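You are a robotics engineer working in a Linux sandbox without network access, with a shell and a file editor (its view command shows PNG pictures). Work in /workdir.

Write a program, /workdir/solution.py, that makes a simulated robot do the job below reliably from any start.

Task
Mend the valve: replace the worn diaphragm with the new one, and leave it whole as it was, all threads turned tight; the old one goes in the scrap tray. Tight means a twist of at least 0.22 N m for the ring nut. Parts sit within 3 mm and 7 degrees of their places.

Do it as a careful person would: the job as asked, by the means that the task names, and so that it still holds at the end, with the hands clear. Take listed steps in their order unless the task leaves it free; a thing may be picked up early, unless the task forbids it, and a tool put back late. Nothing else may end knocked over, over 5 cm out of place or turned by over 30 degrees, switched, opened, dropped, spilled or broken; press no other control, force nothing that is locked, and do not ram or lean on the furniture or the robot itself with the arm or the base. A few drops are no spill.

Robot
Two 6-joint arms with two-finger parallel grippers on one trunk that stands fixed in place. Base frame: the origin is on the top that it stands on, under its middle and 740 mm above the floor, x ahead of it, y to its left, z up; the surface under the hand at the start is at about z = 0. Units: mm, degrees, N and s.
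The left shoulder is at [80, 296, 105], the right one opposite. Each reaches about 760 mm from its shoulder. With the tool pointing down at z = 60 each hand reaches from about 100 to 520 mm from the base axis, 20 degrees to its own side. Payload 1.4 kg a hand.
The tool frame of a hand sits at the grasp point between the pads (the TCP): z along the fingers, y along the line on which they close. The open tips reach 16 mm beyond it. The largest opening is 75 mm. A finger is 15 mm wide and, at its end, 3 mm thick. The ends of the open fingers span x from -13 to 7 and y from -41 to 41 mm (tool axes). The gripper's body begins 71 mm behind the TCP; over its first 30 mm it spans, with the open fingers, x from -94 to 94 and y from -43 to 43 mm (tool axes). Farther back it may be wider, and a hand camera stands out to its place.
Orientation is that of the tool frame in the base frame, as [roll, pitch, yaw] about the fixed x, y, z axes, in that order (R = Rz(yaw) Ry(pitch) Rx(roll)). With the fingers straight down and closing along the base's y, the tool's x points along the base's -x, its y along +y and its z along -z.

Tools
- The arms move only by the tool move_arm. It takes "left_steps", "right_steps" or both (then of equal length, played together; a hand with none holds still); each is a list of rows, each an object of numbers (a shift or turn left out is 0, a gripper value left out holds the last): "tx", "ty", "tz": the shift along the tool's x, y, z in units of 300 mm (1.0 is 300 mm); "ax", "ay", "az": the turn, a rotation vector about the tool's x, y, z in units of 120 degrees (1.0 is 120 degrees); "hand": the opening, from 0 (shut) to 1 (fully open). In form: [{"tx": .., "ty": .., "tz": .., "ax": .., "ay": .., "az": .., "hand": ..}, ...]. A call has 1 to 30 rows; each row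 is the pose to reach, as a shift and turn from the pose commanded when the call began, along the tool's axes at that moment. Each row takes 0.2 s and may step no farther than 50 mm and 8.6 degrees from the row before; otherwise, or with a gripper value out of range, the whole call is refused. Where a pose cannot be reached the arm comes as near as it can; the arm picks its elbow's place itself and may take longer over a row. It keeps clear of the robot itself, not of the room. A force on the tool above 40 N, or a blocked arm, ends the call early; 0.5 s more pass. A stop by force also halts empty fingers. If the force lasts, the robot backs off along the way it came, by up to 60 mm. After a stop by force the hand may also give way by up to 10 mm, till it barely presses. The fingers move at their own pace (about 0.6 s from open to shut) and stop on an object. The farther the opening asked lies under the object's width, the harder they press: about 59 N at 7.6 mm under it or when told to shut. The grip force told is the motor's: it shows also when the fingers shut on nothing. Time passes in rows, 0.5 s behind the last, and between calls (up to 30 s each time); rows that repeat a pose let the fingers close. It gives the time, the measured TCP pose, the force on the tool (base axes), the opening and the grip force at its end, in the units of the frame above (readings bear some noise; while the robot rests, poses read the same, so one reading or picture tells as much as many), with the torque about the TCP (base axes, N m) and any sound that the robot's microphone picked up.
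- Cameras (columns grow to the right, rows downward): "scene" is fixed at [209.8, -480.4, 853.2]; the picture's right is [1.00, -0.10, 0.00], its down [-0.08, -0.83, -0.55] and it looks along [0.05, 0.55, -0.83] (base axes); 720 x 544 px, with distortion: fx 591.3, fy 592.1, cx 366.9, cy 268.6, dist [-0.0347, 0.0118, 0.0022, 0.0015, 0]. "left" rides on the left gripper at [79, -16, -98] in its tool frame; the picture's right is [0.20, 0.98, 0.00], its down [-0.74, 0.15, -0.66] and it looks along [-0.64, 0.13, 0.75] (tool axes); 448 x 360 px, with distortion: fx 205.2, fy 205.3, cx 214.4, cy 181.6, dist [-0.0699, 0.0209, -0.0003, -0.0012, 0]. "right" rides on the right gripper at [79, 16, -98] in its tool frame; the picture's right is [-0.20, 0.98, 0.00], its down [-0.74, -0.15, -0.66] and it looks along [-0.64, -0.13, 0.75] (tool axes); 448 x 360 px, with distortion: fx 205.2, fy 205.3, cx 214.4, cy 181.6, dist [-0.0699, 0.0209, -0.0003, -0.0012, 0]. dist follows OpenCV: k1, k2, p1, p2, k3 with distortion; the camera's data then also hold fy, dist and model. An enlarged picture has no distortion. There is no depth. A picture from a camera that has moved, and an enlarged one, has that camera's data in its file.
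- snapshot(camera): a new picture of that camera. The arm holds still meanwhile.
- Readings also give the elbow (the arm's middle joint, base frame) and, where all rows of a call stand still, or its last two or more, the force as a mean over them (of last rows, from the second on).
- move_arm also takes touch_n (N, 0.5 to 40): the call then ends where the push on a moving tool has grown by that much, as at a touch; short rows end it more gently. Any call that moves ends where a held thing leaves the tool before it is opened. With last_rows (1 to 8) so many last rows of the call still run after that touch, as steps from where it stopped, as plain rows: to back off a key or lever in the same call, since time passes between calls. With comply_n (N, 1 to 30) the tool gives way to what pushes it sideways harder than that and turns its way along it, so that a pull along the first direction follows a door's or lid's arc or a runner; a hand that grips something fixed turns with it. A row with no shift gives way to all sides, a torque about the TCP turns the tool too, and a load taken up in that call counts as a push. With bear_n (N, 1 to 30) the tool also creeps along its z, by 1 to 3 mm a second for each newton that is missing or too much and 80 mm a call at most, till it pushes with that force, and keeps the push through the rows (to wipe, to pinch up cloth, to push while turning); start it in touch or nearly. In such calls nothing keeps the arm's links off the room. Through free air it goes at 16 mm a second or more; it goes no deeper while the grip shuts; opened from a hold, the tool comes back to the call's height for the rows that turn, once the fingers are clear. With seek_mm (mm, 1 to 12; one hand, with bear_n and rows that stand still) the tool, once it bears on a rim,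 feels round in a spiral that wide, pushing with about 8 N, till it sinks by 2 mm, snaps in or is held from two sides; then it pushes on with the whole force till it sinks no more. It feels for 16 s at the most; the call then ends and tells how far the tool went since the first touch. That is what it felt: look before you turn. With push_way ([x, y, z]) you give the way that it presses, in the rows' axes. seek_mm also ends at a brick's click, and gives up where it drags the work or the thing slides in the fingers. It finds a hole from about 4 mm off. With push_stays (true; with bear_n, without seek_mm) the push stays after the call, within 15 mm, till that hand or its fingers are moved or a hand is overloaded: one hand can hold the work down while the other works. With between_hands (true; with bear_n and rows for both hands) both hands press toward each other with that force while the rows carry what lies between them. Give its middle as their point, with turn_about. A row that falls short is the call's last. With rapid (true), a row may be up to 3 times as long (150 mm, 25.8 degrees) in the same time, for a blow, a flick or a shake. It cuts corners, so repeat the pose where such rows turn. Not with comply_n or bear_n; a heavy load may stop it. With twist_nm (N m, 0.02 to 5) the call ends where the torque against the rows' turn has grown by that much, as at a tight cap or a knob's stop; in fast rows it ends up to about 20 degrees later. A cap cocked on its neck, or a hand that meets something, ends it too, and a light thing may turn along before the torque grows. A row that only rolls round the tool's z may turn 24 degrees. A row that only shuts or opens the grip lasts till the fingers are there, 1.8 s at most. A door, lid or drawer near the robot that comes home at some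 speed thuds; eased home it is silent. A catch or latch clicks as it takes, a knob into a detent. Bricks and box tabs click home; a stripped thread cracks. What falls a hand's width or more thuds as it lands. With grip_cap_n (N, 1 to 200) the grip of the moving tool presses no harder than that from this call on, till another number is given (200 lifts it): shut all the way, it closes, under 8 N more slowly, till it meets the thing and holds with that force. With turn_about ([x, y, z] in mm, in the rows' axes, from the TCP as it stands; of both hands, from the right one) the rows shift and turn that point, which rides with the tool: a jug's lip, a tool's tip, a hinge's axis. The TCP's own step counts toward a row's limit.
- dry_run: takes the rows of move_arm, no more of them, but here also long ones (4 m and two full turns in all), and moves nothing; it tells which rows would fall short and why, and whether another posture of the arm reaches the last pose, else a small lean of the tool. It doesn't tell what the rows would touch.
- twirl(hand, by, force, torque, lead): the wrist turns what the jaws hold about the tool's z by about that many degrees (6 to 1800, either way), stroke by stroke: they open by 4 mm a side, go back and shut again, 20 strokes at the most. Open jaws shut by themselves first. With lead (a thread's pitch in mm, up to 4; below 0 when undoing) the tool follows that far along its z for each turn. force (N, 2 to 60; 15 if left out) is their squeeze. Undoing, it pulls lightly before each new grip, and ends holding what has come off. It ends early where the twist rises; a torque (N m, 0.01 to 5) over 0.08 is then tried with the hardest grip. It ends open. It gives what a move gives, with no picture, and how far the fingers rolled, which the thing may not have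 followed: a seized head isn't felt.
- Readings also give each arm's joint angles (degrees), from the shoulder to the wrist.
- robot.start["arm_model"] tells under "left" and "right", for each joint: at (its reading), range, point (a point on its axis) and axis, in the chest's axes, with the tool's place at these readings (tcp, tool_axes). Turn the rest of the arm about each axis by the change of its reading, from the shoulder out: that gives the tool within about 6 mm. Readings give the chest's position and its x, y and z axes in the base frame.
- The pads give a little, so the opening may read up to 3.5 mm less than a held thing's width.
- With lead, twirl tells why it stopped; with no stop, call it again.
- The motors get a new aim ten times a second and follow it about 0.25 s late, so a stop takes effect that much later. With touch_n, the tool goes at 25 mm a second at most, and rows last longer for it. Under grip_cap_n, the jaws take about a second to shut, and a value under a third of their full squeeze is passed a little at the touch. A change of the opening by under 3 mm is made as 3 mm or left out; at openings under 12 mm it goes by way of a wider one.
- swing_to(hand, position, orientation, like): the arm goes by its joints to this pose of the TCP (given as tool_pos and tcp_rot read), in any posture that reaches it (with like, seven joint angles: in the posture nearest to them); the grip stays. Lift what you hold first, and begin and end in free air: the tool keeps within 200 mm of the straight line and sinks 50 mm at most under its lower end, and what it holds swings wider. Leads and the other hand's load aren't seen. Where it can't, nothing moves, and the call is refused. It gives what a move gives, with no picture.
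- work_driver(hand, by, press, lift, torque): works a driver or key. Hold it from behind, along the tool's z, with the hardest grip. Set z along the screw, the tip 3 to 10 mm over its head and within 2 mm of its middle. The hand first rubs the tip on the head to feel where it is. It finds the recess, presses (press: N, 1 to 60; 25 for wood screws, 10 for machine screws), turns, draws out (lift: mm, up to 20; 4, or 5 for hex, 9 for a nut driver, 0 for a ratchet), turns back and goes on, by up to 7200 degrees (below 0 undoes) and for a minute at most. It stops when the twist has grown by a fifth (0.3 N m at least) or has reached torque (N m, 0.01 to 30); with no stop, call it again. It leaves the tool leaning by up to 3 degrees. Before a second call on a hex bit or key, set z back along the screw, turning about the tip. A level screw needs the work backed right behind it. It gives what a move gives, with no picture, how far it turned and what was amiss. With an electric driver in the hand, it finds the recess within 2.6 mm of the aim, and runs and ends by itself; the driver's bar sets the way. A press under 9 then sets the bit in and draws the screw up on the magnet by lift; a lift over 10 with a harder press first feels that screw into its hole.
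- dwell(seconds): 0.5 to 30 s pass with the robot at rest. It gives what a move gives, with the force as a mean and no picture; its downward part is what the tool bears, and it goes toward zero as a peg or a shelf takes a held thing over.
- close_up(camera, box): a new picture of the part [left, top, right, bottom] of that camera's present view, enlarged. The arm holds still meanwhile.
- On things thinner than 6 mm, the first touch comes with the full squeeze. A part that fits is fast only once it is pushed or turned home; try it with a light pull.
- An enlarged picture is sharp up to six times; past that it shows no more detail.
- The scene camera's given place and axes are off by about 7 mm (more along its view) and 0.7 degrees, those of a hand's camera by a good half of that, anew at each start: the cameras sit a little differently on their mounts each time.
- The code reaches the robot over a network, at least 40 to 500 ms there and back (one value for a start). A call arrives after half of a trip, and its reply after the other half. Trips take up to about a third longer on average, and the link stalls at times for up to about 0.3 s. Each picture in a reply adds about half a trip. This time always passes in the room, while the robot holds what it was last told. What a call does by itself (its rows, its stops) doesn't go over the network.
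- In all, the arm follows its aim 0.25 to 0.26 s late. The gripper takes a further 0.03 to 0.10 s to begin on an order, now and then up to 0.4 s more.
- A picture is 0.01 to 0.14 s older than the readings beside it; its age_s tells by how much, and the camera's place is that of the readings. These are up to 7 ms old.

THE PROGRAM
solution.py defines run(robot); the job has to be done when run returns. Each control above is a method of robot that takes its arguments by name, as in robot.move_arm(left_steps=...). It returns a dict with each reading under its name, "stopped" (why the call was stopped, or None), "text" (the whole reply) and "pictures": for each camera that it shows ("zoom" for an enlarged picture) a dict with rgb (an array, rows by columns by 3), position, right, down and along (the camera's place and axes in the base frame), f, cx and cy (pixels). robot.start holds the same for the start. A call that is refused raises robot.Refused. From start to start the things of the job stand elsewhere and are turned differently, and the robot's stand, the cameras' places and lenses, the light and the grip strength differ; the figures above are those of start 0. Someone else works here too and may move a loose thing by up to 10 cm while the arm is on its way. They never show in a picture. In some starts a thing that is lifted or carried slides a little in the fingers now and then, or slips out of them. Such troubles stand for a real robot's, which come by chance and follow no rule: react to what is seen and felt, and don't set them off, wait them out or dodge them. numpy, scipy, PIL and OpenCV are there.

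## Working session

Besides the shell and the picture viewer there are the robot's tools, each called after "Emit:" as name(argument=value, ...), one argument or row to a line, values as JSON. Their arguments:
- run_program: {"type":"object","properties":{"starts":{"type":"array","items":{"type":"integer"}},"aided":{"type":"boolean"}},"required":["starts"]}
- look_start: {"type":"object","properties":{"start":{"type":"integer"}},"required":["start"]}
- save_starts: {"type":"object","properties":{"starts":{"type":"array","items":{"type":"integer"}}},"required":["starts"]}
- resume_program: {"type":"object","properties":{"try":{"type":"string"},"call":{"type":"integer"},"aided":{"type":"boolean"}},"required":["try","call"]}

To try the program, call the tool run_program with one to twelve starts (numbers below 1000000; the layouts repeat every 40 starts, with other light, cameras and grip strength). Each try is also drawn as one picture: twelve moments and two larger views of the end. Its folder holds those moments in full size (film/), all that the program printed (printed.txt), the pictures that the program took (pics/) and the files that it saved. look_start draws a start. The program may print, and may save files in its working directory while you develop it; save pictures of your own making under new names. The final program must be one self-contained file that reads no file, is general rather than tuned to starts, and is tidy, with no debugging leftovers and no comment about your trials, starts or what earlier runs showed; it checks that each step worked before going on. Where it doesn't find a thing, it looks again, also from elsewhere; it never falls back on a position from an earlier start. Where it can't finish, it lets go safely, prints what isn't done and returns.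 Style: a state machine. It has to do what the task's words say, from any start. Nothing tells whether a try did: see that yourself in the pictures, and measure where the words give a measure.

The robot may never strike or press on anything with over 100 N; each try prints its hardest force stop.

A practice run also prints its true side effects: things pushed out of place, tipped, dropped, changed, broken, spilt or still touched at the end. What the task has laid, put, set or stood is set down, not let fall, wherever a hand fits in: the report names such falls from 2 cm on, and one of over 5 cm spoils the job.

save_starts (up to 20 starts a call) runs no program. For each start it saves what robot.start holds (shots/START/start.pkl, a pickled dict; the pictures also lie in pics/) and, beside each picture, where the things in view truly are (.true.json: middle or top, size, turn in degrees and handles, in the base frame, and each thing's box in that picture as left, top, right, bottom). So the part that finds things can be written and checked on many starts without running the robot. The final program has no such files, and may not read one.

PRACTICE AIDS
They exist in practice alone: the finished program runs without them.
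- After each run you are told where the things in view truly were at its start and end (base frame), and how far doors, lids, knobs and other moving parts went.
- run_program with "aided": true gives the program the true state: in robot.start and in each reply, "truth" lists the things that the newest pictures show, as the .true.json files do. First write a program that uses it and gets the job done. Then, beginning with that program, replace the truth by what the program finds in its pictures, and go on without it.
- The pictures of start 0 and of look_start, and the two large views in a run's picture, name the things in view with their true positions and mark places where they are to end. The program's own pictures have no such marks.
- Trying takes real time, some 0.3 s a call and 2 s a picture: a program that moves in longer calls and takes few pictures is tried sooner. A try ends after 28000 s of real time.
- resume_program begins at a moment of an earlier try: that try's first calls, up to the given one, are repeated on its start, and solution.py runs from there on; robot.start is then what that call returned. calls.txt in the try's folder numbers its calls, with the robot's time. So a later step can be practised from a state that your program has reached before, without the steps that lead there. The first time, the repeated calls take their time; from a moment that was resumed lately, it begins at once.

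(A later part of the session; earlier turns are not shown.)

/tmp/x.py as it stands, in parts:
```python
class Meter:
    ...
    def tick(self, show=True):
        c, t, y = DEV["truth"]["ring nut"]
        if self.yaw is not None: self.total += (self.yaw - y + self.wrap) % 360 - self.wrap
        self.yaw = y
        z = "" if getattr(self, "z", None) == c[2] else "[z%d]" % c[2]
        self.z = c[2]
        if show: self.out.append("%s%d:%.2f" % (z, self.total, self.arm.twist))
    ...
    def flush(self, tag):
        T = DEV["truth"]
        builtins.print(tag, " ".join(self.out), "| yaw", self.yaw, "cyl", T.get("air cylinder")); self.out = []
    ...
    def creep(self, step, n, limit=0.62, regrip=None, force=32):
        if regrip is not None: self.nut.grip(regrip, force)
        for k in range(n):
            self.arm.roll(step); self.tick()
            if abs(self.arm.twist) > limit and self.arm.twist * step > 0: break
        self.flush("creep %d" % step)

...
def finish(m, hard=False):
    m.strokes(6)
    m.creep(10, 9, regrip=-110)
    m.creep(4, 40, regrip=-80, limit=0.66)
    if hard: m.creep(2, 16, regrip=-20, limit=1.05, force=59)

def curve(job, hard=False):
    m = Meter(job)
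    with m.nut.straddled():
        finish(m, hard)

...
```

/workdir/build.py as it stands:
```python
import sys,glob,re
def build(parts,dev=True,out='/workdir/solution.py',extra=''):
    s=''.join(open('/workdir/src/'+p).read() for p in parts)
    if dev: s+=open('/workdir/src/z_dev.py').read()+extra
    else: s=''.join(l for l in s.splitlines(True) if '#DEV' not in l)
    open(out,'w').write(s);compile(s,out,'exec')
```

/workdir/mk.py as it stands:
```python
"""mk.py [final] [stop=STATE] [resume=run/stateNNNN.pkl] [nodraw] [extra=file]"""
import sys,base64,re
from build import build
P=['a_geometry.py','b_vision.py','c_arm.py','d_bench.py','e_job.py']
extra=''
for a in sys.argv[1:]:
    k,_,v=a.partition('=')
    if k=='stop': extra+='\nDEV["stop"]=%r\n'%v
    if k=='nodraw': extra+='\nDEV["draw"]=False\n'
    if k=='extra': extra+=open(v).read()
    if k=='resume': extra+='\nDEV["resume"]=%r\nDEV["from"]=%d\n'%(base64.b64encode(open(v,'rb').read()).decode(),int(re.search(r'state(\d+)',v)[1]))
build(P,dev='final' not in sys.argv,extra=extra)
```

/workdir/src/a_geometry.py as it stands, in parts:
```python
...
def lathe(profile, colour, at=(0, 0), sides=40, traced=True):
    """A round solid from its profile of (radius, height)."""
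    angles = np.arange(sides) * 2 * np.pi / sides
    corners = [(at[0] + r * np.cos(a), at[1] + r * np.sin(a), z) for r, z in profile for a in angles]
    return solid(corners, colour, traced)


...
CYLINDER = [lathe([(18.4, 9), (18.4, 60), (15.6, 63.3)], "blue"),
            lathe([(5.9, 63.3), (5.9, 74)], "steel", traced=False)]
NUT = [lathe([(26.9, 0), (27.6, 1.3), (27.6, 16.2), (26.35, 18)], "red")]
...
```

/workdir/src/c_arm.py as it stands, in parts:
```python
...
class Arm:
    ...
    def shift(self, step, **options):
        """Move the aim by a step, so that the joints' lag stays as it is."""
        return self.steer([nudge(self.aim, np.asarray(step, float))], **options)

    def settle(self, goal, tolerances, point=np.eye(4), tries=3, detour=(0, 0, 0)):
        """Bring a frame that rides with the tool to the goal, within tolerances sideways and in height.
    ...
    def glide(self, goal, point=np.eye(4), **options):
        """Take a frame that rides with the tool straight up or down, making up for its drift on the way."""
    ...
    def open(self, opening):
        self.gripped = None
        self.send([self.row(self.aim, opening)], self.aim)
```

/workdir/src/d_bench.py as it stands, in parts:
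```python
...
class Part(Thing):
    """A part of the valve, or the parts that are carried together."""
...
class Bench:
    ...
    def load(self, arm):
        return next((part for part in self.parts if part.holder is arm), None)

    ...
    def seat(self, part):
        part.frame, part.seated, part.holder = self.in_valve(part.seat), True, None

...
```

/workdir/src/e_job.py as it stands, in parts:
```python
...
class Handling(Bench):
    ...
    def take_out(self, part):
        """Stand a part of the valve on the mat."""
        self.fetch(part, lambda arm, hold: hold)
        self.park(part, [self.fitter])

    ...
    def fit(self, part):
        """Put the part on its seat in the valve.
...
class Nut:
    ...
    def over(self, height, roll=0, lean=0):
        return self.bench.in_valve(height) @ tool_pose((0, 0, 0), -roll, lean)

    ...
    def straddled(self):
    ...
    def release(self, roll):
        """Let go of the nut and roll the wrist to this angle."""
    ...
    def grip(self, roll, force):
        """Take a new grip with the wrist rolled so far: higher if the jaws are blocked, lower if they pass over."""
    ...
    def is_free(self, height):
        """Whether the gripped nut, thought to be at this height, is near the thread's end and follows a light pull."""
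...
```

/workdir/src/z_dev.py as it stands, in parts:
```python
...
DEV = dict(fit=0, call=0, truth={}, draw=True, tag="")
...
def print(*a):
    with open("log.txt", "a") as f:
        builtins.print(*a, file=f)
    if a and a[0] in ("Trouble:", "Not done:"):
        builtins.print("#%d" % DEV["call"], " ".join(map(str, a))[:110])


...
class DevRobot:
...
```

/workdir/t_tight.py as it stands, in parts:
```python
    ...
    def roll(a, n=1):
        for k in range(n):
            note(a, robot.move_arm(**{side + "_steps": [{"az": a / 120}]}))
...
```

Emit:
resume_program(
  try="033_start289",
  call=109,
  aided=true,
)

```text
start 289: the program ran to its end; ended at 404 s after 132 calls; force stops 0; side effects: none; picture: runs/054_start289/film.png
truly, at the start (base frame, mm): new diaphragm middle [285.0, -277.0, 13.0], turned 99.0 degrees; air cylinder middle [210.0, -100.0, 107.0], turned -90.0 degrees; ring nut middle [210.0, -100.0, 72.0], turned -90.0 degrees; scrap tray top [270.0, -430.0, 4.0], turned -90.0 degrees; scrap tray middle [270.0, -430.0, 16.0], turned -90.0 degrees; leaflet middle [509.0, -42.0, 133.0], turned -72.0 degrees
truly, at the end (base frame, mm): new diaphragm middle [285.0, -277.0, 13.0], turned 99.0 degrees; valve piston middle [210.0, -100.0, 91.0], turned -90.0 degrees; return spring middle [210.0, -100.0, 112.0], turned -90.0 degrees; air cylinder middle [313.0, -190.0, 37.0], turned -120.0 degrees; ring nut middle [210.0, -100.0, 72.0], turned -2.0 degrees; worn diaphragm middle [210.0, -100.0, 75.0], turned -90.0 degrees; scrap tray top [270.0, -430.0, 4.0], turned -90.0 degrees; leaflet middle [509.0, -42.0, 133.0], turned -72.0 degrees; scrap tray middle [270.0, -430.0, 16.0], turned -90.0 degrees
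{'new diaphragm': ([285.0, -277.0, 13.0], 0, 0), 'air cylinder': ([313.0, -190.0, 37.0], 0, 0), 'ring nut': ([210.0, -100.0, 78.0], 0, -1.0), 'leaflet': ([509.0, -42.0, 133.0], 0, 0), 'scrap tray': ([270.0, -430.0, 16.0], 0, 0), 'valve piston': ([210.0, -100.0, 91.0], 0, 0), 'return spring': ([210.0, -100.0, 112.0], 0, 0), 'worn diaphragm': ([210.0, -100.0, 75.0], 0, 0)}
strokes [z77]221:0.07 [z76]440:0.13 657:0.10 [z75]876:0.14 [z74]1094:0.15 [z73]1310:0.11 | yaw 129.0 cyl ([313.0, -190.0, 37.0], 0, 0)
creep 10 1319:0.10 1328:0.15 1338:0.12 1348:0.13 1358:0.10 1369:0.11 [z72]1379:0.13 1388:0.09 1399:0.13 1409:0.17 1418:0.23 1427:0.32 1436:0.42 1441:0.84 | yaw -2.0 cyl ([313.0, -190.0, 37.0], 0, 0)
creep 10 1441:0.60 1441:0.52 1441:0.86 | yaw -2.0 cyl ([313.0, -190.0, 37.0], 0, 0)
```

```bash
cd /workdir; cat > x_b.py <<'EOF'

def experiment(job):
    m = Meter(job); arm = m.arm; nut = m.nut
    m.wrap = 300
    with nut.straddled():
        for k in range(6):
            nut.grip(110, 40 if k == 0 else 25); m.tick(False)
            arm.roll(-110); arm.shift((0, 0, 0.46, 0, 0, 0)); arm.roll(-110); m.tick()
        nut.grip(110, 25)
        arm.roll(-70); m.tick()
        for k in range(12):
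            arm.roll(-14); m.tick()
            if nut.is_free(80): break
        m.tick(); m.flush("undo")
        for dz in (15, 15, 15, -15, -15, -15):
            arm.shift((0, 0, dz, 0, 0, 0), pace=5)
            builtins.print(dz, DEV["truth"]["ring nut"], end=" ")
        m.wrap = 60; m.total = 0
        finish(m)
EOF
cat x_lib.py x_b.py > /tmp/x.py; python3 mk.py nodraw resume=runs/033_start289/state0029.pkl extra=/tmp/x.py
```

```text
(no output)
```

Emit:
resume_program(
  try="033_start289",
  call=29,
  aided=true,
)

```text
start 289: the program ran to its end; ended at 308 s after 158 calls; force stops 0; side effects: none; picture: runs/055_start289/film.png
truly, at the start (base frame, mm): new diaphragm middle [285.0, -277.0, 13.0], turned 99.0 degrees; air cylinder middle [210.0, -100.0, 107.0], turned -90.0 degrees; ring nut middle [210.0, -100.0, 72.0], turned -90.0 degrees; scrap tray top [270.0, -430.0, 4.0], turned -90.0 degrees; scrap tray middle [270.0, -430.0, 16.0], turned -90.0 degrees; leaflet middle [509.0, -42.0, 133.0], turned -72.0 degrees
truly, at the end (base frame, mm): new diaphragm middle [285.0, -277.0, 13.0], turned 99.0 degrees; air cylinder middle [210.0, -100.0, 107.0], turned -90.0 degrees; ring nut middle [210.0, -100.0, 72.0], turned -147.0 degrees; scrap tray top [270.0, -430.0, 4.0], turned -90.0 degrees; leaflet middle [509.0, -42.0, 133.0], turned -72.0 degrees; scrap tray middle [270.0, -430.0, 16.0], turned -90.0 degrees
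undo [z73]-218:-0.17 [z74]-438:-0.07 [z75]-655:-0.10 [z76]-874:-0.10 [z77]-1093:-0.12 [z78]-1312:-0.12 -1380:-0.13 -1394:-0.12 -1407:-0.14 -1421:-0.12 -1435:-0.13 -1450:-0.09 -1449:-0.06 | yaw -81.0 cyl ([210.0, -100.0, 107.0], 0, 0)
15 ([211.0, -100.0, 86.0], 0, -81.0) 15 ([211.0, -100.0, 100.0], 1, -81.0) 15 ([211.0, -100.0, 115.0], 1, -81.0) -15 ([210.0, -101.0, 105.0], 1, -81.0) -15 ([210.0, -100.0, 91.0], 0, -81.0) -15 ([210.0, -100.0, 78.0], 0, -81.0) strokes [z77]218:0.09 [z76]436:0.14 655:0.12 [z75]873:0.09 [z74]1090:0.10 [z73]1309:0.09 | yaw 50.0 cyl ([210.0, -100.0, 107.0], 0, 0)
creep 10 1317:0.10 1327:0.15 1337:0.09 1346:0.16 1357:0.10 1367:0.14 1377:0.11 [z72]1386:0.14 1396:0.11 | yaw -37.0 cyl ([210.0, -100.0, 107.0], 0, 0)
creep 4 1398:0.06 1402:0.10 1406:0.10 1410:0.07 1414:0.10 1418:0.12 1422:0.08 1426:0.09 1430:0.12 1434:0.13 1438:0.12 1443:0.11 1446:0.13 1450:0.14 1454:0.09 1458:0.13 1462:0.13 1466:0.09 1470:0.11 1474:0.13 1478:0.10 1482:0.14 1486:0.06 1490:0.12 1493:0.29 1496:0.40 1500:0.46 1503:0.59 1506:0.80 | yaw -147.0 cyl ([210.0, -100.0, 107.0], 0, 0)
```

```bash
cd /workdir; cat > x_b.py <<'EOF'

def experiment(job):
    b = job.bench; arm = b.fitter
    nutp = Part("ring nut", NUT, "red", width=53.5, opening=72, slack=18, grip=24.5, seat=69.3, entry=146)
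    b.cylinder.shape = CYLINDER; b.cylinder.hanging = None
    b.parts.append(nutp); b.seat(nutp)
    b.take_out(nutp)
    b.fit(nutp)
    builtins.print(DEV["truth"]["ring nut"])
    curve(job)
EOF
cat x_lib.py x_b.py > /tmp/x.py; python3 mk.py nodraw resume=runs/033_start289/state0109.pkl extra=/tmp/x.py
```

```text
(no output)
```

Emit:
resume_program(
  try="033_start289",
  call=109,
  aided=true,
)

```text
start 289: the program ran to its end; ended at 399 s after 146 calls; force stops 0; side effects: none; picture: runs/056_start289/film.png
truly, at the start (base frame, mm): new diaphragm middle [285.0, -277.0, 13.0], turned 99.0 degrees; air cylinder middle [210.0, -100.0, 107.0], turned -90.0 degrees; ring nut middle [210.0, -100.0, 72.0], turned -90.0 degrees; scrap tray top [270.0, -430.0, 4.0], turned -90.0 degrees; scrap tray middle [270.0, -430.0, 16.0], turned -90.0 degrees; leaflet middle [509.0, -42.0, 133.0], turned -72.0 degrees
truly, at the end (base frame, mm): new diaphragm middle [285.0, -277.0, 13.0], turned 99.0 degrees; air cylinder middle [210.0, -100.0, 107.0], turned -91.0 degrees; ring nut middle [210.0, -100.0, 72.0], turned -73.0 degrees; scrap tray top [270.0, -430.0, 4.0], turned -90.0 degrees; leaflet middle [509.0, -42.0, 133.0], turned -72.0 degrees; scrap tray middle [270.0, -430.0, 16.0], turned -90.0 degrees
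([210.0, -100.0, 78.0], 0, -4.0)
strokes [z77]219:0.11 [z76]439:0.12 657:0.10 [z75]873:0.11 [z74]1092:0.09 [z73]1309:0.11 | yaw 126.0 cyl ([210.0, -100.0, 107.0], 0, 0)
creep 10 1317:0.12 1327:0.09 1337:0.13 1347:0.13 1357:0.11 1367:0.11 1377:0.12 [z72]1387:0.14 1397:0.16 | yaw 38.0 cyl ([210.0, -100.0, 107.0], 0, 0)
creep 4 1399:0.12 1403:0.12 1407:0.11 1411:0.13 1415:0.13 1419:0.18 1423:0.13 1427:0.09 1431:0.10 1435:0.09 1439:0.12 1443:0.13 1447:0.08 1451:0.09 1455:0.08 1459:0.14 1463:0.12 1467:0.12 1472:0.10 1475:0.09 1480:0.14 1483:0.11 1487:0.09 1491:0.22 1494:0.25 1497:0.34 1500:0.56 1503:0.62 1503:0.58 1504:0.40 1504:0.26 1505:0.60 1508:0.77 | yaw -73.0 cyl ([210.0, -100.0, 107.0], 0, 0)
```

```bash
cd /workdir; cat >> x_lib.py <<'EOF'

CYL = {}
_old = DevRobot.__getattr__
def _ga(self, name):
    f = _old(self, name)
    def call(**kw):
        r = f(**kw)
        for t in r.get("truth") or []:
            if "centre" in t: CYL[t["name"]] = t
        return r
    return call
DevRobot.__getattr__ = _ga

def try_cylinder(m, step=-3, n=10):
    arm, nut = m.arm, m.nut
    nut.release(0)
    arm.settle(nut.over(112), (1.3, 2.2))
    arm.grip(32)
    out = []
    for k in range(n):
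        arm.roll(step)
        out.append("%d/%d:%.2f" % (CYL["air cylinder"]["yaw"], CYL["ring nut"]["yaw"], arm.twist))
        if abs(arm.twist) > 0.7: break
    builtins.print("cyl w %.1f" % arm.opening, " ".join(out))
    arm.open(72)
    arm.glide(nut.over(nut.level + 2), touch_n=15)
EOF
cat > x_b.py <<'EOF'

def experiment(job):
    m = Meter(job); arm = m.arm; nut = m.nut
    with nut.straddled():
        try_cylinder(m, 3, 8)
        m.wrap = 300
        m.creep(-10, 5, regrip=30, force=40)
        try_cylinder(m, 3, 8)
EOF
cat x_lib.py x_b.py > /tmp/x.py; python3 mk.py nodraw resume=runs/033_start289/state0029.pkl extra=/tmp/x.py
```

```text
(no output)
```

Emit:
resume_program(
  try="033_start289",
  call=29,
  aided=true,
)

```text
start 289: the program ran to its end; ended at 121 s after 49 calls; force stops 0; side effects: none; picture: runs/057_start289/film.png
truly, at the start (base frame, mm): new diaphragm middle [285.0, -277.0, 13.0], turned 99.0 degrees; air cylinder middle [210.0, -100.0, 107.0], turned -90.0 degrees; ring nut middle [210.0, -100.0, 72.0], turned -90.0 degrees; scrap tray top [270.0, -430.0, 4.0], turned -90.0 degrees; scrap tray middle [270.0, -430.0, 16.0], turned -90.0 degrees; leaflet middle [509.0, -42.0, 133.0], turned -72.0 degrees
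truly, at the end (base frame, mm): new diaphragm middle [285.0, -277.0, 13.0], turned 99.0 degrees; air cylinder middle [210.0, -100.0, 107.0], turned -135.0 degrees; ring nut middle [210.0, -100.0, 72.0], turned -44.0 degrees; scrap tray top [270.0, -430.0, 4.0], turned -90.0 degrees; leaflet middle [509.0, -42.0, 133.0], turned -72.0 degrees; scrap tray middle [270.0, -430.0, 16.0], turned -90.0 degrees
cyl w 36.0 -92/-90:0.07 -95/-90:0.05 -98/-90:0.09 -101/-90:0.07 -104/-90:0.09 -107/-90:0.05 -110/-90:0.07 -112/-90:0.09
creep -10 [z72]0:-0.14 -10:-0.17 -20:-0.09 -30:-0.11 -40:-0.11 | yaw -42.0 cyl ([211.0, -100.0, 107.0], 0, 0)
cyl w 36.0 -115/-42:0.03 -118/-42:0.02 -121/-42:0.06 -124/-42:0.07 -127/-42:0.11 -130/-42:0.06 -133/-42:0.10 -135/-44:0.10
```

```bash
cd /workdir; python3 mk.py nodraw resume=runs/033_start289/state0307.pkl extra=/tmp/x.py
```

```text
(no output)
```

Emit:
resume_program(
  try="033_start289",
  call=307,
  aided=true,
)

```text
start 289: the program ran to its end; ended at 556 s after 49 calls; force stops 0; side effects: none; picture: runs/058_start289/film.png
truly, at the start (base frame, mm): new diaphragm middle [285.0, -277.0, 13.0], turned 99.0 degrees; air cylinder middle [210.0, -100.0, 107.0], turned -90.0 degrees; ring nut middle [210.0, -100.0, 72.0], turned -90.0 degrees; scrap tray top [270.0, -430.0, 4.0], turned -90.0 degrees; scrap tray middle [270.0, -430.0, 16.0], turned -90.0 degrees; leaflet middle [509.0, -42.0, 133.0], turned -72.0 degrees
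truly, at the end (base frame, mm): air cylinder middle [210.0, -99.0, 107.0], turned -113.0 degrees; ring nut middle [210.0, -100.0, 72.0], turned -16.0 degrees; worn diaphragm middle [272.0, -432.0, 17.0], turned -175.0 degrees; scrap tray top [270.0, -430.0, 4.0], turned -90.0 degrees; leaflet middle [509.0, -42.0, 133.0], turned -72.0 degrees; scrap tray middle [270.0, -430.0, 16.0], turned -90.0 degrees
cyl w 36.0 -91/-63:0.46 -91/-63:0.52 -91/-63:0.51 -91/-63:0.44 -91/-63:0.34 -91/-63:0.23 -91/-63:0.33 -91/-63:0.51
creep -10 [z72]0:-0.40 -12:-0.16 -22:-0.15 -32:-0.12 -42:-0.10 | yaw -15.0 cyl ([210.0, -100.0, 107.0], 0, 0)
cyl w 36.0 -94/-15:0.08 -96/-15:0.09 -99/-15:0.12 -102/-15:0.05 -105/-15:0.08 -109/-15:0.06 -111/-15:0.15 -114/-16:0.11
```

```bash
cd /workdir; cat > x_b.py <<'EOF'

def experiment(job):
    m = Meter(job); arm = m.arm; nut = m.nut
    with nut.straddled():
        m.wrap = 300
        nut.grip(110, 25); m.tick()
        for k in range(2):
            for j in range(4):
                arm.roll(-55); m.tick()
                if "sound" in arm.reading["text"] or "click" in arm.reading["text"]: builtins.print(arm.reading["text"][-200:])
            if k == 0: nut.grip(110, 25)
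        m.flush("back")
        m.wrap = 60; m.total = 0
        finish(m)
EOF
cat x_lib.py x_b.py > /tmp/x.py; python3 mk.py nodraw resume=runs/033_start289/state0250.pkl extra=/tmp/x.py
```

```text
(no output)
```

Emit:
resume_program(
  try="033_start289",
  call=250,
  aided=true,
)

```text
start 289: the program crashed; ended at 412 s after 17 calls; force stops 0; side effects: none; picture: runs/059_start289/film.png
truly, at the start (base frame, mm): new diaphragm middle [285.0, -277.0, 13.0], turned 99.0 degrees; air cylinder middle [210.0, -100.0, 107.0], turned -90.0 degrees; ring nut middle [210.0, -100.0, 72.0], turned -90.0 degrees; scrap tray top [270.0, -430.0, 4.0], turned -90.0 degrees; scrap tray middle [270.0, -430.0, 16.0], turned -90.0 degrees; leaflet middle [509.0, -42.0, 133.0], turned -72.0 degrees
truly, at the end (base frame, mm): new diaphragm middle [198.0, -116.0, 77.0], turned 144.0 degrees; valve piston middle [158.0, -189.0, 39.0], turned -32.0 degrees; air cylinder middle [147.0, -190.0, 30.0], turned -34.0 degrees; ring nut middle [137.0, -189.0, 11.0], turned -139.0 degrees; worn diaphragm middle [272.0, -432.0, 17.0], turned -175.0 degrees; scrap tray top [270.0, -430.0, 4.0], turned -90.0 degrees; leaflet middle [509.0, -42.0, 133.0], turned -72.0 degrees; scrap tray middle [270.0, -430.0, 16.0], turned -90.0 degrees
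Traceback (most recent call last):
  File "solution.py", line 1309, in straddled
    yield
  File "solution.py", line 1727, in experiment
    if k == 0: nut.grip(110, 25)
               ~~~~~~~~^^^^^^^^^
  File "solution.py", line 1331, in grip
    arm.settle(self.over(self.level, roll), (1.3, 2.2))
    ~~~~~~~~~~^^^^^^^^^^^^^^^^^^^^^^^^^^^^^^^^^^^^^^^^^
  File "solution.py", line 665, in settle
    self.check(self.steer([aside, aside, aim] if np.any(detour) else [aim], pace=10))
    ~~~~~~~~~~^^^^^^^^^^^^^^^^^^^^^^^^^^^^^^^^^^^^^^^^^^^^^^^^^^^^^^^^^^^^^^^^^^^^^^^
  File "solution.py", line 642, in check
    raise Trouble(f"the {self.side} arm was stopped: {stopped}")
<run_path>.Trouble: the right arm was stopped: fell short

During handling of the above exception, another exception occurred:

Traceback (most recent call last):
  File "solution.py", line 1679, in run
    experiment(dev_resume(robot))
    ~~~~~~~~~~^^^^^^^^^^^^^^^^^^^
  File "solution.py", line 1720, in experiment
    with nut.straddled():
         ~~~~~~~~~~~~~^^
  File "solution.py", line 1312, in straddled
    arm.go(self.over(115, arm.wrist), pace=8)
    ~~~~~~^^^^^^^^^^^^^^^^^^^^^^^^^^^^^^^^^^^
  File "solution.py", line 638, in go
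    self.check(self.steer([self.as_read(frame) for frame in frames], **options))
    ~~~~~~~~~~^^^^^^^^^^^^^^^^^^^^^^^^^^^^^^^^^^^^^^^^^^^^^^^^^^^^^^^^^^^^^^^^^^
  File "solution.py", line 642, in check
    raise Trouble(f"the {self.side} arm was stopped: {stopped}")
<run_path>.Trouble: the right arm was stopped: fell short
```

```bash
cd /workdir; cut -c1-250 runs/059_start289/log.txt | grep -v "fit " | head -40
```

```text
        TRUTH air cylinder ([210.0, -100.0, 107.0], 0) -91.0
        TRUTH ring nut ([210.0, -100.0, 78.0], 0) 0.0
        TRUTH worn diaphragm ([272.0, -432.0, 17.0], 0) -175.0
        TRUTH leaflet ([509.0, -42.0, 133.0], 0) -72.0
        TRUTH scrap tray ([270.0, -430.0, 16.0], 0) -90.0
#251 [384] r go<cross<travel n2 : at [210.1 -98.4 181.7] lag [-0.6  0.7  2.3  0.   0.3 -0.1] F [-1.0, 0.3, 1.0] M [-0.09, 0.06, -0.07] w 75.2 g 0.0  
#253 [389] r go<straddled<__enter__ n14 {'touch_n': 15}: at [210.2 -97.4 117.2] lag [-0.7 -0.3 -2.2 -1.   0.8 -0.3] F [0.5, 0.5, 1.7] M [-0.03, 0.0, -0.03] w 75.2 g 0.1  
#255 [391] r shift<glide<straddled n4 {'touch_n': 15}: at [210.5 -97.4 103.9] lag [-1.3 -0.4 -2.4 -0.8  0.6 -0.2] F [-0.5, 0.2, 1.6] M [-0.04, 0.06, -0.04] w 75.2 g 0.1  
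#256 [392] r shift<glide<straddled n4 {'touch_n': 15}: at [209.5 -97.6  89.4] lag [-1.  -0.4 -2.3 -0.8  0.6 -0.2] F [0.1, 0.6, 1.4] M [-0.07, 0.05, 0.0] w 75.2 g 0.0  
#258 [395] r roll<release<grip n6 : at [210.9 -97.7  85.5] lag [-1.5 -0.8  1.9 -0.   0.3 -0.5] F [2.6, 3.4, 1.9] M [-0.1, -0.03, 0.08] w 75.2 g 0.1  
#259 [397] r grip<grip<experiment n1 {'grip_cap_n': 25}: at [210.2 -98.   85.8] lag [-0.8 -0.5  1.6  0.1  0.1 -0.5] F [3.9, 2.8, 2.5] M [-0.02, 0.06, 0.03] w 53.2 g 24.4  
        TRUTH ring nut ([210.0, -100.0, 78.0], 0) 2.0
#260 [399] r roll<experiment n3 : at [222.3 -98.4  85.6] lag [-12.9  -0.1   1.8  -0.5   2.6   2. ] F [1.1, -1.1, 0.3] M [-0.11, 0.12, -0.16] w 50.4 g 22.6  
#261 [401] r roll<experiment n3 : at [231.  -71.3  87.6] lag [-11.7 -27.1  -1.6  -6.8   3.    0.2] F [-1.3, -2.0, -1.5] M [0.07, -0.04, 0.0] w 14.8 g 0.1 STOP stopped in row 3 (right hand): the held thing left the tool; the commanded pose is now the 
        TRUTH air cylinder ([211.0, -104.0, 110.0], 8) -91.0
        TRUTH ring nut ([210.0, -100.0, 78.0], 0) 1.0
#262 [402] r roll<experiment n3 : at [230.  -66.9  89.4] lag [-0.2 -7.2 -2.  -1.5 -0.2  0.4] F [3.6, 6.7, 2.2] M [-0.23, 0.03, -0.12] w 0.0 g 38.7  
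        TRUTH air cylinder ([212.0, -104.0, 110.0], 8) -91.0
#263 [404] r roll<experiment n3 : at [224.7 -55.5  93.6] lag [  5.2 -14.4  -5.   -3.2  -0.6  -1.4] F [-0.4, 5.9, 3.1] M [-0.1, 0.09, -0.1] w 0.0 g 38.4  
        TRUTH air cylinder ([211.0, -105.0, 110.0], 9) -94.0
        TRUTH ring nut ([210.0, -100.0, 79.0], 1) -2.0
#264 [405] r open<release<grip n1 : at [238.4 -24.1 112.4] lag [-12.6 -34.1 -19.7  -8.8   4.1  -2. ] F [-0.9, 9.2, 6.7] M [-0.68, 0.21, -0.24] w 70.4 g 0.1  
        TRUTH air cylinder ([147.0, -190.0, 30.0], 135) -34.0
        TRUTH ring nut ([137.0, -189.0, 11.0], 176) -139.0
#265 [408] r roll<release<grip n10 : at [256.4 -94.5  88.4] lag [-19.   68.   22.6  16.1   3.9   4.1] F [6.6, -6.7, 1.4] M [0.05, -0.06, 0.49] w 71.2 g 0.1  
#266 [410] r settle<grip<experiment n5 : at [253.1 -95.9  88. ] lag [-43.9   1.    0.5   0.7  11.1   1.7] F [15.9, -11.1, 0.4] M [0.07, -0.13, 0.65] w 70.8 g 0.1  
#267 [412] r go<straddled<__exit__ n7 : at [250.6 -92.4  87.3] lag [-41.2  -5.2  27.7   1.2   7.7   1. ] F [15.0, -6.4, -24.3] M [0.26, -1.1, 0.37] w 70.4 g 0.0  
```

```bash
cd /workdir; cat > x_b.py <<'EOF'

def experiment(job):
    m = Meter(job); arm = m.arm; nut = m.nut
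    with nut.straddled():
        m.wrap = 180
        nut.grip(40, 32); m.tick()
        m.creep(-3, 14, limit=0.45)
        nut.grip(0, 32); m.tick()
        builtins.print("free?", nut.is_free(80), DEV["truth"]["ring nut"], arm.reading["right_ft_force"])
        m.creep(-3, 14, limit=0.45)
        m.creep(3, 14, limit=0.45, regrip=0)
        m.creep(-3, 28, limit=0.45)
EOF
cat x_lib.py x_b.py > /tmp/x.py; python3 mk.py nodraw resume=runs/033_start289/state0250.pkl extra=/tmp/x.py
```

```text
(no output)
```

Emit:
resume_program(
  try="033_start289",
  call=250,
  aided=true,
)

```text
start 289: the program ran to its end; ended at 470 s after 77 calls; force stops 0; side effects: none; picture: runs/060_start289/film.png
truly, at the start (base frame, mm): new diaphragm middle [285.0, -277.0, 13.0], turned 99.0 degrees; air cylinder middle [210.0, -100.0, 107.0], turned -90.0 degrees; ring nut middle [210.0, -100.0, 72.0], turned -90.0 degrees; scrap tray top [270.0, -430.0, 4.0], turned -90.0 degrees; scrap tray middle [270.0, -430.0, 16.0], turned -90.0 degrees; leaflet middle [509.0, -42.0, 133.0], turned -72.0 degrees
truly, at the end (base frame, mm): air cylinder middle [210.0, -100.0, 107.0], turned -91.0 degrees; ring nut middle [210.0, -100.0, 78.0], turned 44.0 degrees; worn diaphragm middle [272.0, -432.0, 17.0], turned -175.0 degrees; scrap tray top [270.0, -430.0, 4.0], turned -90.0 degrees; leaflet middle [509.0, -42.0, 133.0], turned -72.0 degrees; scrap tray middle [270.0, -430.0, 16.0], turned -90.0 degrees
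creep -3 [z78]0:0.02 -2:-0.12 -2:-0.62 | yaw 2.0 cyl ([210.0, -100.0, 107.0], 0, 0)
free? True ([210.0, -100.0, 78.0], 0, 4.0) [1.6, 4.2, 3.9]
creep -3 -4:-0.03 -4:-0.36 -4:-0.41 -4:-0.34 -4:-0.64 | yaw 4.0 cyl ([210.0, -100.0, 107.0], 0, 0)
creep 3 -2:0.09 1:0.10 4:0.13 7:0.11 10:0.12 13:0.15 16:0.08 19:0.11 22:0.13 25:0.10 28:0.14 31:0.10 34:0.06 37:0.16 | yaw -37.0 cyl ([210.0, -100.0, 107.0], 0, 0)
creep -3 37:-0.05 35:-0.15 32:-0.16 29:-0.11 26:-0.14 23:-0.13 20:-0.11 17:-0.09 14:-0.11 11:-0.12 8:-0.10 5:-0.14 2:-0.13 -1:-0.12 -5:-0.03 -8:-0.08 -11:0.00 -14:-0.04 -17:-0.07 -20:-0.06 -23:-0.04 [z79]-26:-0.07 -29:-0.08 [z78]-32:-0.06 -35:-0.08 [z79]-38:-0.06 -41:-0.05 [z78]-44:-0.05 | yaw 44.0 cyl ([210.0, -100.0, 107.0], 0, 0)
```

```bash
cd /workdir; cat > x_b.py <<'EOF'

def experiment(job):
    m = Meter(job); arm = m.arm; nut = m.nut
    with nut.straddled():
        m.wrap = 180
        nut.grip(0, 25); m.tick()
        m.creep(20, 2)
        m.creep(-10, 9, limit=0.4)
        m.wrap = 60; m.total = 0
        finish(m)
EOF
cat x_lib.py x_b.py > /tmp/x.py; python3 mk.py nodraw resume=runs/033_start289/state0250.pkl extra=/tmp/x.py
```

```text
(no output)
```

Emit:
resume_program(
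  try="033_start289",
  call=250,
  aided=true,
)

```text
start 289: the program ran to its end; ended at 554 s after 118 calls; force stops 0; side effects: none; picture: runs/061_start289/film.png
truly, at the start (base frame, mm): new diaphragm middle [285.0, -277.0, 13.0], turned 99.0 degrees; air cylinder middle [210.0, -100.0, 107.0], turned -90.0 degrees; ring nut middle [210.0, -100.0, 72.0], turned -90.0 degrees; scrap tray top [270.0, -430.0, 4.0], turned -90.0 degrees; scrap tray middle [270.0, -430.0, 16.0], turned -90.0 degrees; leaflet middle [509.0, -42.0, 133.0], turned -72.0 degrees
truly, at the end (base frame, mm): air cylinder middle [210.0, -100.0, 107.0], turned -91.0 degrees; ring nut middle [210.0, -100.0, 72.0], turned -33.0 degrees; worn diaphragm middle [272.0, -432.0, 17.0], turned -175.0 degrees; scrap tray top [270.0, -430.0, 4.0], turned -90.0 degrees; leaflet middle [509.0, -42.0, 133.0], turned -72.0 degrees; scrap tray middle [270.0, -430.0, 16.0], turned -90.0 degrees
creep 20 [z78]0:0.01 19:0.12 38:0.13 | yaw -38.0 cyl ([210.0, -100.0, 107.0], 0, 0)
creep -10 32:-0.15 22:-0.12 12:-0.15 2:-0.16 -8:-0.08 -18:-0.09 -28:-0.12 -38:-0.06 -48:-0.10 | yaw 48.0 cyl ([210.0, -100.0, 107.0], 0, 0)
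strokes [z77]220:0.14 [z76]438:0.12 656:0.11 [z75]874:0.13 [z74]1093:0.10 [z73]1310:0.08 | yaw 178.0 cyl ([210.0, -100.0, 107.0], 0, 0)
creep 10 1319:0.13 1329:0.13 1338:0.10 1348:0.14 1358:0.12 1368:0.11 1379:0.10 1388:0.07 [z72]1399:0.14 | yaw 89.0 cyl ([210.0, -100.0, 107.0], 0, 0)
creep 4 1400:0.11 1404:0.10 1408:0.12 1412:0.11 1416:0.08 1420:0.12 1424:0.07 1428:0.11 1432:0.11 1436:0.12 1440:0.14 1444:0.07 1448:0.08 1452:0.11 1456:0.10 1460:0.10 1464:0.12 1468:0.15 1472:0.12 1476:0.13 1480:0.13 1484:0.12 1488:0.10 1492:0.16 1496:0.10 1500:0.12 1504:0.10 1507:0.21 1510:0.30 1512:0.26 1512:0.31 1515:0.47 1518:0.59 1521:0.71 | yaw -33.0 cyl ([210.0, -100.0, 107.0], 0, 0)
```

```bash
cd /workdir; cat > x_b.py <<'EOF'

def experiment(job):
    m = Meter(job); arm = m.arm; nut = m.nut
    with nut.straddled():
        m.wrap = 180
        nut.grip(20, 32); m.tick()
        m.creep(-3, 16, limit=0.4)
        m.wrap = 60; m.total = 0
        finish(m)
EOF
cat x_lib.py x_b.py > /tmp/x.py; python3 mk.py nodraw resume=runs/033_start289/state0109.pkl extra=/tmp/x.py
```

```text
(no output)
```

Emit:
resume_program(
  try="033_start289",
  call=109,
  aided=true,
)

```text
start 289: the program ran to its end; ended at 317 s after 83 calls; force stops 0; side effects: none; picture: runs/062_start289/film.png
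truly, at the start (base frame, mm): new diaphragm middle [285.0, -277.0, 13.0], turned 99.0 degrees; air cylinder middle [210.0, -100.0, 107.0], turned -90.0 degrees; ring nut middle [210.0, -100.0, 72.0], turned -90.0 degrees; scrap tray top [270.0, -430.0, 4.0], turned -90.0 degrees; scrap tray middle [270.0, -430.0, 16.0], turned -90.0 degrees; leaflet middle [509.0, -42.0, 133.0], turned -72.0 degrees
truly, at the end (base frame, mm): new diaphragm middle [285.0, -277.0, 13.0], turned 99.0 degrees; air cylinder middle [210.0, -100.0, 107.0], turned -90.0 degrees; ring nut middle [210.0, -100.0, 72.0], turned -1.0 degrees; scrap tray top [270.0, -430.0, 4.0], turned -90.0 degrees; leaflet middle [509.0, -42.0, 133.0], turned -72.0 degrees; scrap tray middle [270.0, -430.0, 16.0], turned -90.0 degrees
creep -3 [z78]0:0.12 -1:-0.11 -2:-0.43 | yaw 2.0 cyl ([210.0, -100.0, 107.0], 0, 0)
strokes [z77]218:0.12 [z76]436:0.14 654:0.12 [z75]873:0.11 [z74]1091:0.14 [z73]1308:0.09 | yaw 134.0 cyl ([210.0, -100.0, 107.0], 0, 0)
creep 10 1316:0.12 1326:0.12 1336:0.12 1346:0.12 1356:0.14 1366:0.13 1376:0.08 [z72]1386:0.10 1396:0.14 | yaw 46.0 cyl ([210.0, -100.0, 107.0], 0, 0)
creep 4 1398:0.06 1401:0.12 1406:0.14 1409:0.12 1413:0.12 1417:0.14 1421:0.16 1424:0.24 1427:0.29 1428:0.14 1432:0.33 1435:0.44 1439:0.50 1443:0.47 1444:0.69 | yaw -2.0 cyl ([210.0, -100.0, 107.0], 0, 0)
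```

```bash
cd /workdir; cat > x_b.py <<'EOF'

def experiment(job):
    m = Meter(job); arm = m.arm; nut = m.nut
    with nut.straddled():
        nut.grip(0, 25); m.tick()
        for dz in (14, -5):
            arm.shift((0, 0, dz, 0, 0, 0), pace=5)
            builtins.print(dz, DEV["truth"]["ring nut"], end=" ")
        arm.open(72)
        builtins.print(DEV["truth"]["ring nut"])
        m.total = 0
        finish(m)
EOF
cat x_lib.py x_b.py > /tmp/x.py; python3 mk.py nodraw resume=runs/033_start289/state0250.pkl extra=/tmp/x.py
```

```text
(no output)
```

Emit:
resume_program(
  try="033_start289",
  call=250,
  aided=true,
)

```text
start 289: the program ran to its end; ended at 541 s after 104 calls; force stops 0; side effects: none; picture: runs/063_start289/film.png
truly, at the start (base frame, mm): new diaphragm middle [285.0, -277.0, 13.0], turned 99.0 degrees; air cylinder middle [210.0, -100.0, 107.0], turned -90.0 degrees; ring nut middle [210.0, -100.0, 72.0], turned -90.0 degrees; scrap tray top [270.0, -430.0, 4.0], turned -90.0 degrees; scrap tray middle [270.0, -430.0, 16.0], turned -90.0 degrees; leaflet middle [509.0, -42.0, 133.0], turned -72.0 degrees
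truly, at the end (base frame, mm): air cylinder middle [211.0, -100.0, 107.0], turned -91.0 degrees; ring nut middle [210.0, -100.0, 72.0], turned -63.0 degrees; worn diaphragm middle [272.0, -432.0, 17.0], turned -175.0 degrees; scrap tray top [270.0, -430.0, 4.0], turned -90.0 degrees; leaflet middle [509.0, -42.0, 133.0], turned -72.0 degrees; scrap tray middle [270.0, -430.0, 16.0], turned -90.0 degrees
14 ([211.0, -99.0, 86.0], 0, 0.0) -5 ([210.0, -99.0, 86.0], 0, 0.0) ([210.0, -100.0, 78.0], 0, 0.0)
strokes [z78]0:-0.03 [z77]218:0.11 [z76]435:0.08 654:0.09 [z75]873:0.10 [z74]1091:0.12 [z73]1307:0.10 | yaw 133.0 cyl ([211.0, -100.0, 107.0], 0, 0)
creep 10 1316:0.13 1326:0.12 1335:0.13 1345:0.11 1356:0.11 1366:0.09 1375:0.11 [z72]1386:0.13 1396:0.14 | yaw 44.0 cyl ([211.0, -100.0, 107.0], 0, 0)
creep 4 1398:0.07 1402:0.10 1405:0.05 1409:0.09 1414:0.10 1418:0.12 1422:0.09 1425:0.08 1429:0.12 1433:0.14 1438:0.08 1441:0.13 1445:0.10 1449:0.08 1453:0.11 1457:0.07 1461:0.12 1465:0.11 1469:0.11 1473:0.05 1477:0.07 1481:0.14 1485:0.10 1489:0.10 1492:0.23 1495:0.38 1498:0.42 1498:0.24 1500:0.47 1503:0.67 | yaw -63.0 cyl ([211.0, -100.0, 107.0], 0, 0)
```

```bash
cd /workdir; cat > x_b.py <<'EOF'

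def experiment(job):
    m = Meter(job); arm = m.arm; nut = m.nut
    with nut.straddled():
        nut.grip(0, 25); m.tick()
        for dz in (14, -16):
            arm.shift((0, 0, dz, 0, 0, 0), pace=5)
            builtins.print(dz, DEV["truth"]["ring nut"], end=" ")
        arm.open(72)
        builtins.print(DEV["truth"]["ring nut"])
        m.total = 0
        finish(m)
EOF
cat x_lib.py x_b.py > /tmp/x.py; python3 mk.py nodraw resume=runs/033_start289/state0109.pkl extra=/tmp/x.py
```

```text
(no output)
```

Emit:
resume_program(
  try="033_start289",
  call=109,
  aided=true,
)

```text
start 289: the program ran to its end; ended at 316 s after 83 calls; force stops 0; side effects: none; picture: runs/064_start289/film.png
truly, at the start (base frame, mm): new diaphragm middle [285.0, -277.0, 13.0], turned 99.0 degrees; air cylinder middle [210.0, -100.0, 107.0], turned -90.0 degrees; ring nut middle [210.0, -100.0, 72.0], turned -90.0 degrees; scrap tray top [270.0, -430.0, 4.0], turned -90.0 degrees; scrap tray middle [270.0, -430.0, 16.0], turned -90.0 degrees; leaflet middle [509.0, -42.0, 133.0], turned -72.0 degrees
truly, at the end (base frame, mm): new diaphragm middle [285.0, -277.0, 13.0], turned 99.0 degrees; air cylinder middle [210.0, -100.0, 107.0], turned -90.0 degrees; ring nut middle [210.0, -100.0, 72.0], turned -6.0 degrees; scrap tray top [270.0, -430.0, 4.0], turned -90.0 degrees; leaflet middle [509.0, -42.0, 133.0], turned -72.0 degrees; scrap tray middle [270.0, -430.0, 16.0], turned -90.0 degrees
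14 ([211.0, -99.0, 86.0], 0, 0.0) -16 ([210.0, -100.0, 78.0], 0, -1.0) ([210.0, -100.0, 78.0], 0, -1.0)
strokes [z78]0:0.05 [z77]220:0.11 [z76]438:0.12 655:0.14 [z75]874:0.13 [z74]1092:0.14 [z73]1309:0.15 | yaw 131.0 cyl ([210.0, -100.0, 107.0], 0, 0)
creep 10 1317:0.12 1328:0.10 1337:0.13 1347:0.10 1357:0.13 1367:0.09 1377:0.10 [z72]1387:0.09 1397:0.11 | yaw 43.0 cyl ([210.0, -100.0, 107.0], 0, 0)
creep 4 1400:0.14 1403:0.15 1407:0.10 1411:0.09 1415:0.05 1419:0.13 1423:0.09 1427:0.13 1430:0.31 1435:0.13 1439:0.10 1443:0.13 1446:0.42 1446:0.48 1446:0.30 1446:0.68 | yaw -6.0 cyl ([210.0, -100.0, 107.0], 0, 0)
```

```bash
cd /workdir; cat >> x_lib.py <<'EOF'

def quick(m, tag):
    """Run down and classify."""
    m.wrap = 60; m.total = 0; m.out = []
    arm, nut = m.arm, m.nut
    for k in range(6):
        nut.grip(-110, 25); m.tick(False)
        if k == 0: arm.shift((0, 0, -4, 0, 0, 0)); y0 = m.yaw
        arm.roll(220, pace=22); m.tick(False)
    nut.grip(-110, 32)
    arm.roll(1404 - m.total, pace=12); m.tick(False)
    m.out = []
    for k in range(20):
        arm.roll(7); m.tick()
        if arm.twist > 0.55: break
    c = CYL["air cylinder"]
    builtins.print(tag, "y0", y0, "cyl", c["centre"], c["yaw"], " ".join(o.replace("0.", ".") for o in m.out), "| yaw", m.yaw); m.out = []

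def unscrew(m):
    arm, nut = m.arm, m.nut
    m.wrap = 300
    goal = m.total
    while m.total > -30:
        nut.grip(110, 36 if m.total == goal else 25)
        arm.roll(-min(220, m.total + 45)); m.tick(False)
    nut.grip(0, 25)

def lift(m, *steps):
    for dz in steps:
        m.arm.shift((0, 0, dz, 0, 0, 0), pace=5)
    z = DEV["truth"]["ring nut"][0][2]
    m.arm.open(72)
    return "lift%s z%d" % (steps, z)
EOF
cat > x_b.py <<'EOF'

def experiment(job):
    b = job.bench; arm = b.fitter
    nutp = Part("ring nut", NUT, "red", width=53.5, opening=72, slack=18, grip=24.5, seat=69.3, entry=146)
    b.cylinder.shape = CYLINDER; b.cylinder.hanging = None
    b.parts.append(nutp); b.seat(nutp)
    b.take_out(nutp)
    b.cylinder.shape = CYLINDER + [lathe([(22, 0), (22, 8)], 'blue', traced=False)]
    b.check_hold = lambda part: None
    b.take_out(b.cylinder)
    del b.check_hold
    nutp.entry = 128
    b.fit(nutp)
    m = Meter(job)
    with m.nut.straddled():
        m.nut.grip(0, 25)
        for steps in ((14, -16), (14, -16), (14, -9), (25, -26), (14, -16)):
            quick(m, lift(m, *steps))
            unscrew(m)
EOF
cat x_lib.py x_b.py > /tmp/x.py; python3 mk.py nodraw resume=runs/033_start289/state0109.pkl extra=/tmp/x.py
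```

```text
(no output)
```

Emit:
resume_program(
  try="033_start289",
  call=109,
  aided=true,
)

```text
start 289: the program ran to its end; ended at 1076 s after 496 calls; force stops 0; side effects: none; picture: runs/065_start289/film.png
truly, at the start (base frame, mm): new diaphragm middle [285.0, -277.0, 13.0], turned 99.0 degrees; air cylinder middle [210.0, -100.0, 107.0], turned -90.0 degrees; ring nut middle [210.0, -100.0, 72.0], turned -90.0 degrees; scrap tray top [270.0, -430.0, 4.0], turned -90.0 degrees; scrap tray middle [270.0, -430.0, 16.0], turned -90.0 degrees; leaflet middle [509.0, -42.0, 133.0], turned -72.0 degrees
truly, at the end (base frame, mm): new diaphragm middle [285.0, -277.0, 13.0], turned 99.0 degrees; valve piston middle [210.0, -101.0, 91.0], turned -90.0 degrees; return spring middle [210.0, -101.0, 112.0], turned -90.0 degrees; air cylinder middle [315.0, -189.0, 37.0], turned -120.0 degrees; ring nut middle [210.0, -100.0, 78.0], turned -142.0 degrees; worn diaphragm middle [210.0, -100.0, 75.0], turned -90.0 degrees; scrap tray top [270.0, -430.0, 4.0], turned -90.0 degrees; leaflet middle [509.0, -42.0, 133.0], turned -72.0 degrees; scrap tray middle [270.0, -430.0, 16.0], turned -90.0 degrees
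lift(14, -16) z78 y0 0.0 cyl [315.0, -189.0, 37.0] -120.0 1409:.14 1416:.20 1423:.27 1429:.34 1435:.48 1441:.71 | yaw -1.0
lift(14, -16) z80 y0 42.0 cyl [315.0, -189.0, 37.0] -120.0 1409:.09 1415:.14 1422:.22 1428:.35 1434:.46 1441:.37 1442:.84 | yaw 40.0
lift(14, -9) z87 y0 86.0 cyl [315.0, -189.0, 37.0] -120.0 1408:.13 1415:.17 1422:.22 1428:.37 1434:.47 1441:.46 1441:.88 | yaw 85.0
lift(25, -26) z79 y0 129.0 cyl [315.0, -189.0, 37.0] -120.0 1408:.10 1415:.16 1421:.22 1425:.28 1431:.41 1438:.49 1441:.85 | yaw 128.0
lift(14, -16) z80 y0 175.0 cyl [315.0, -189.0, 37.0] -120.0 1409:.15 1415:.16 1422:.27 1425:.29 1432:.42 1438:.42 1440:.79 | yaw 174.0
```

```bash
cd /workdir; sed -n '/^def locate/,/^def [a-z]*(/p' src/b_vision.py | head -70; grep -n "^def \|^class \|    def " src/b_vision.py
```

```text
def locate(picture, shape, guess, spread, others=(), span=0):
    """Fit a shape to the picture: its pose, and the share of its outline that was found.

    The spread tells how far the guess may be off, along and about its own axes.
    With a span, in mm, the shape is first sought that far around the guess.
    """
    middle = corners_of(shape).mean(axis=0)
    firmness = np.diag(1 / np.square(spread))
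    scale = picture.scale(apply(guess, middle))

    def frame(step):
        return guess @ nudge(np.eye(4), step, middle)

    def motion(step, points):
        own = apply(inverse(frame(step)), points)
        return np.stack([picture.project(apply(frame(step + 1e-3 * axis), own)) - picture.project(points)
                         for axis in np.eye(6)], axis=-1) / 1e-3

    dev_keep(picture, shape, guess, spread, others, span)  #DEV
    step = np.zeros(6)
    line = outline(picture, placed(shape, guess), others, 6)
    if span and len(line.points):
        loosest = np.argsort(np.negative(spread[:3]), kind="stable")[:2]
        step[loosest] = best_slide(picture, line, guess[:3, loosest].T, span)
    for reach in (8, 6, 4, 3, 2, 1.2, 0.8, 0.6)[0 if span > 10 else 2 if span else 4:]:
        reach = int(np.clip(reach * scale, 3, 30))
        line = outline(picture, placed(shape, frame(step)), others)
        if len(line.points) < 30:
            return guess, 0.0
        offsets, clarity = edge_offsets(picture, line, reach)
        slopes = np.einsum("ni,nij->nj", line.normals, motion(step, line.points))
        change = np.zeros(6)
        for round_ in range(12):
            misses, slack = offsets - slopes @ change, max(0.8, reach * 0.7 ** round_)
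            weights = (clarity > 0.25) * clarity / (1 + (misses / slack) ** 2) ** 2 / (2 * max(1, slack)) ** 2
            change = np.linalg.solve(firmness + (slopes.T * weights) @ slopes,
                                     (slopes.T * weights) @ offsets - firmness @ step)
        step = step + change
    dev_fit(picture, line, offsets, clarity, misses, step, firmness + (slopes.T * weights) @ slopes)  #DEV
    found = float(np.mean((clarity > 0.25) & (abs(misses) < 1.5)))
    return frame(step), max(found, (found + agreement(picture, placed(shape, frame(step)), others)) / 2)


def patches(picture, shape, colour, others):
24:def intrinsics(shot):
28:def camera_pose(shot):
33:def white_balance(shot):
40:def likeness(traits, colour):
46:class Picture:
49:    def __init__(self, shot, place, grey):
60:    def project(self, points):
64:    def rays(self, pixels):
68:    def scale(self, point):
72:    def within(self, pixels, border=0):
75:    def share(self, colour, pixels):
81:    def shows_mat(self, points):
86:def first_hits(picture, shape, pixels):
100:def outline(picture, shape, others=(), spacing=4):
131:def profiles(layer, line, steps):
139:def agreement(picture, shape, others):
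148:def edge_offsets(picture, line, reach):
156:    def bands(values):
180:def best_slide(picture, line, axes, span):
191:def locate(picture, shape, guess, spread, others=(), span=0):
201:    def frame(step):
204:    def motion(step, points):
234:def patches(picture, shape, colour, others):
258:class Camera:
259:    def __init__(self, robot, name):
265:    def snapshot(self):
269:    def close_up(self, points, margin):
```

```bash
cd /workdir; ls runs/033_start289/fit09[0-4]*.jpg; python3 -c "
import cv2,pickle,numpy as np
d=pickle.load(open('runs/033_start289/fit094.pkl','rb'))
im=cv2.imdecode(np.frombuffer(d['png'],np.uint8),1)[:,:,::-1]
print(im.shape,d['K'])
cv2.imwrite('view/m.png',cv2.resize(im,None,fx=1.5,fy=1.5))"
```

```text
runs/033_start289/fit090_measure.jpg
runs/033_start289/fit091_measure.jpg
runs/033_start289/fit092_measure.jpg
runs/033_start289/fit093_measure.jpg
runs/033_start289/fit094_measure.jpg
(358, 448, 3) [[620.6   0.  237.3]
 [  0.  620.6 241.3]
 [  0.    0.    1. ]]
```

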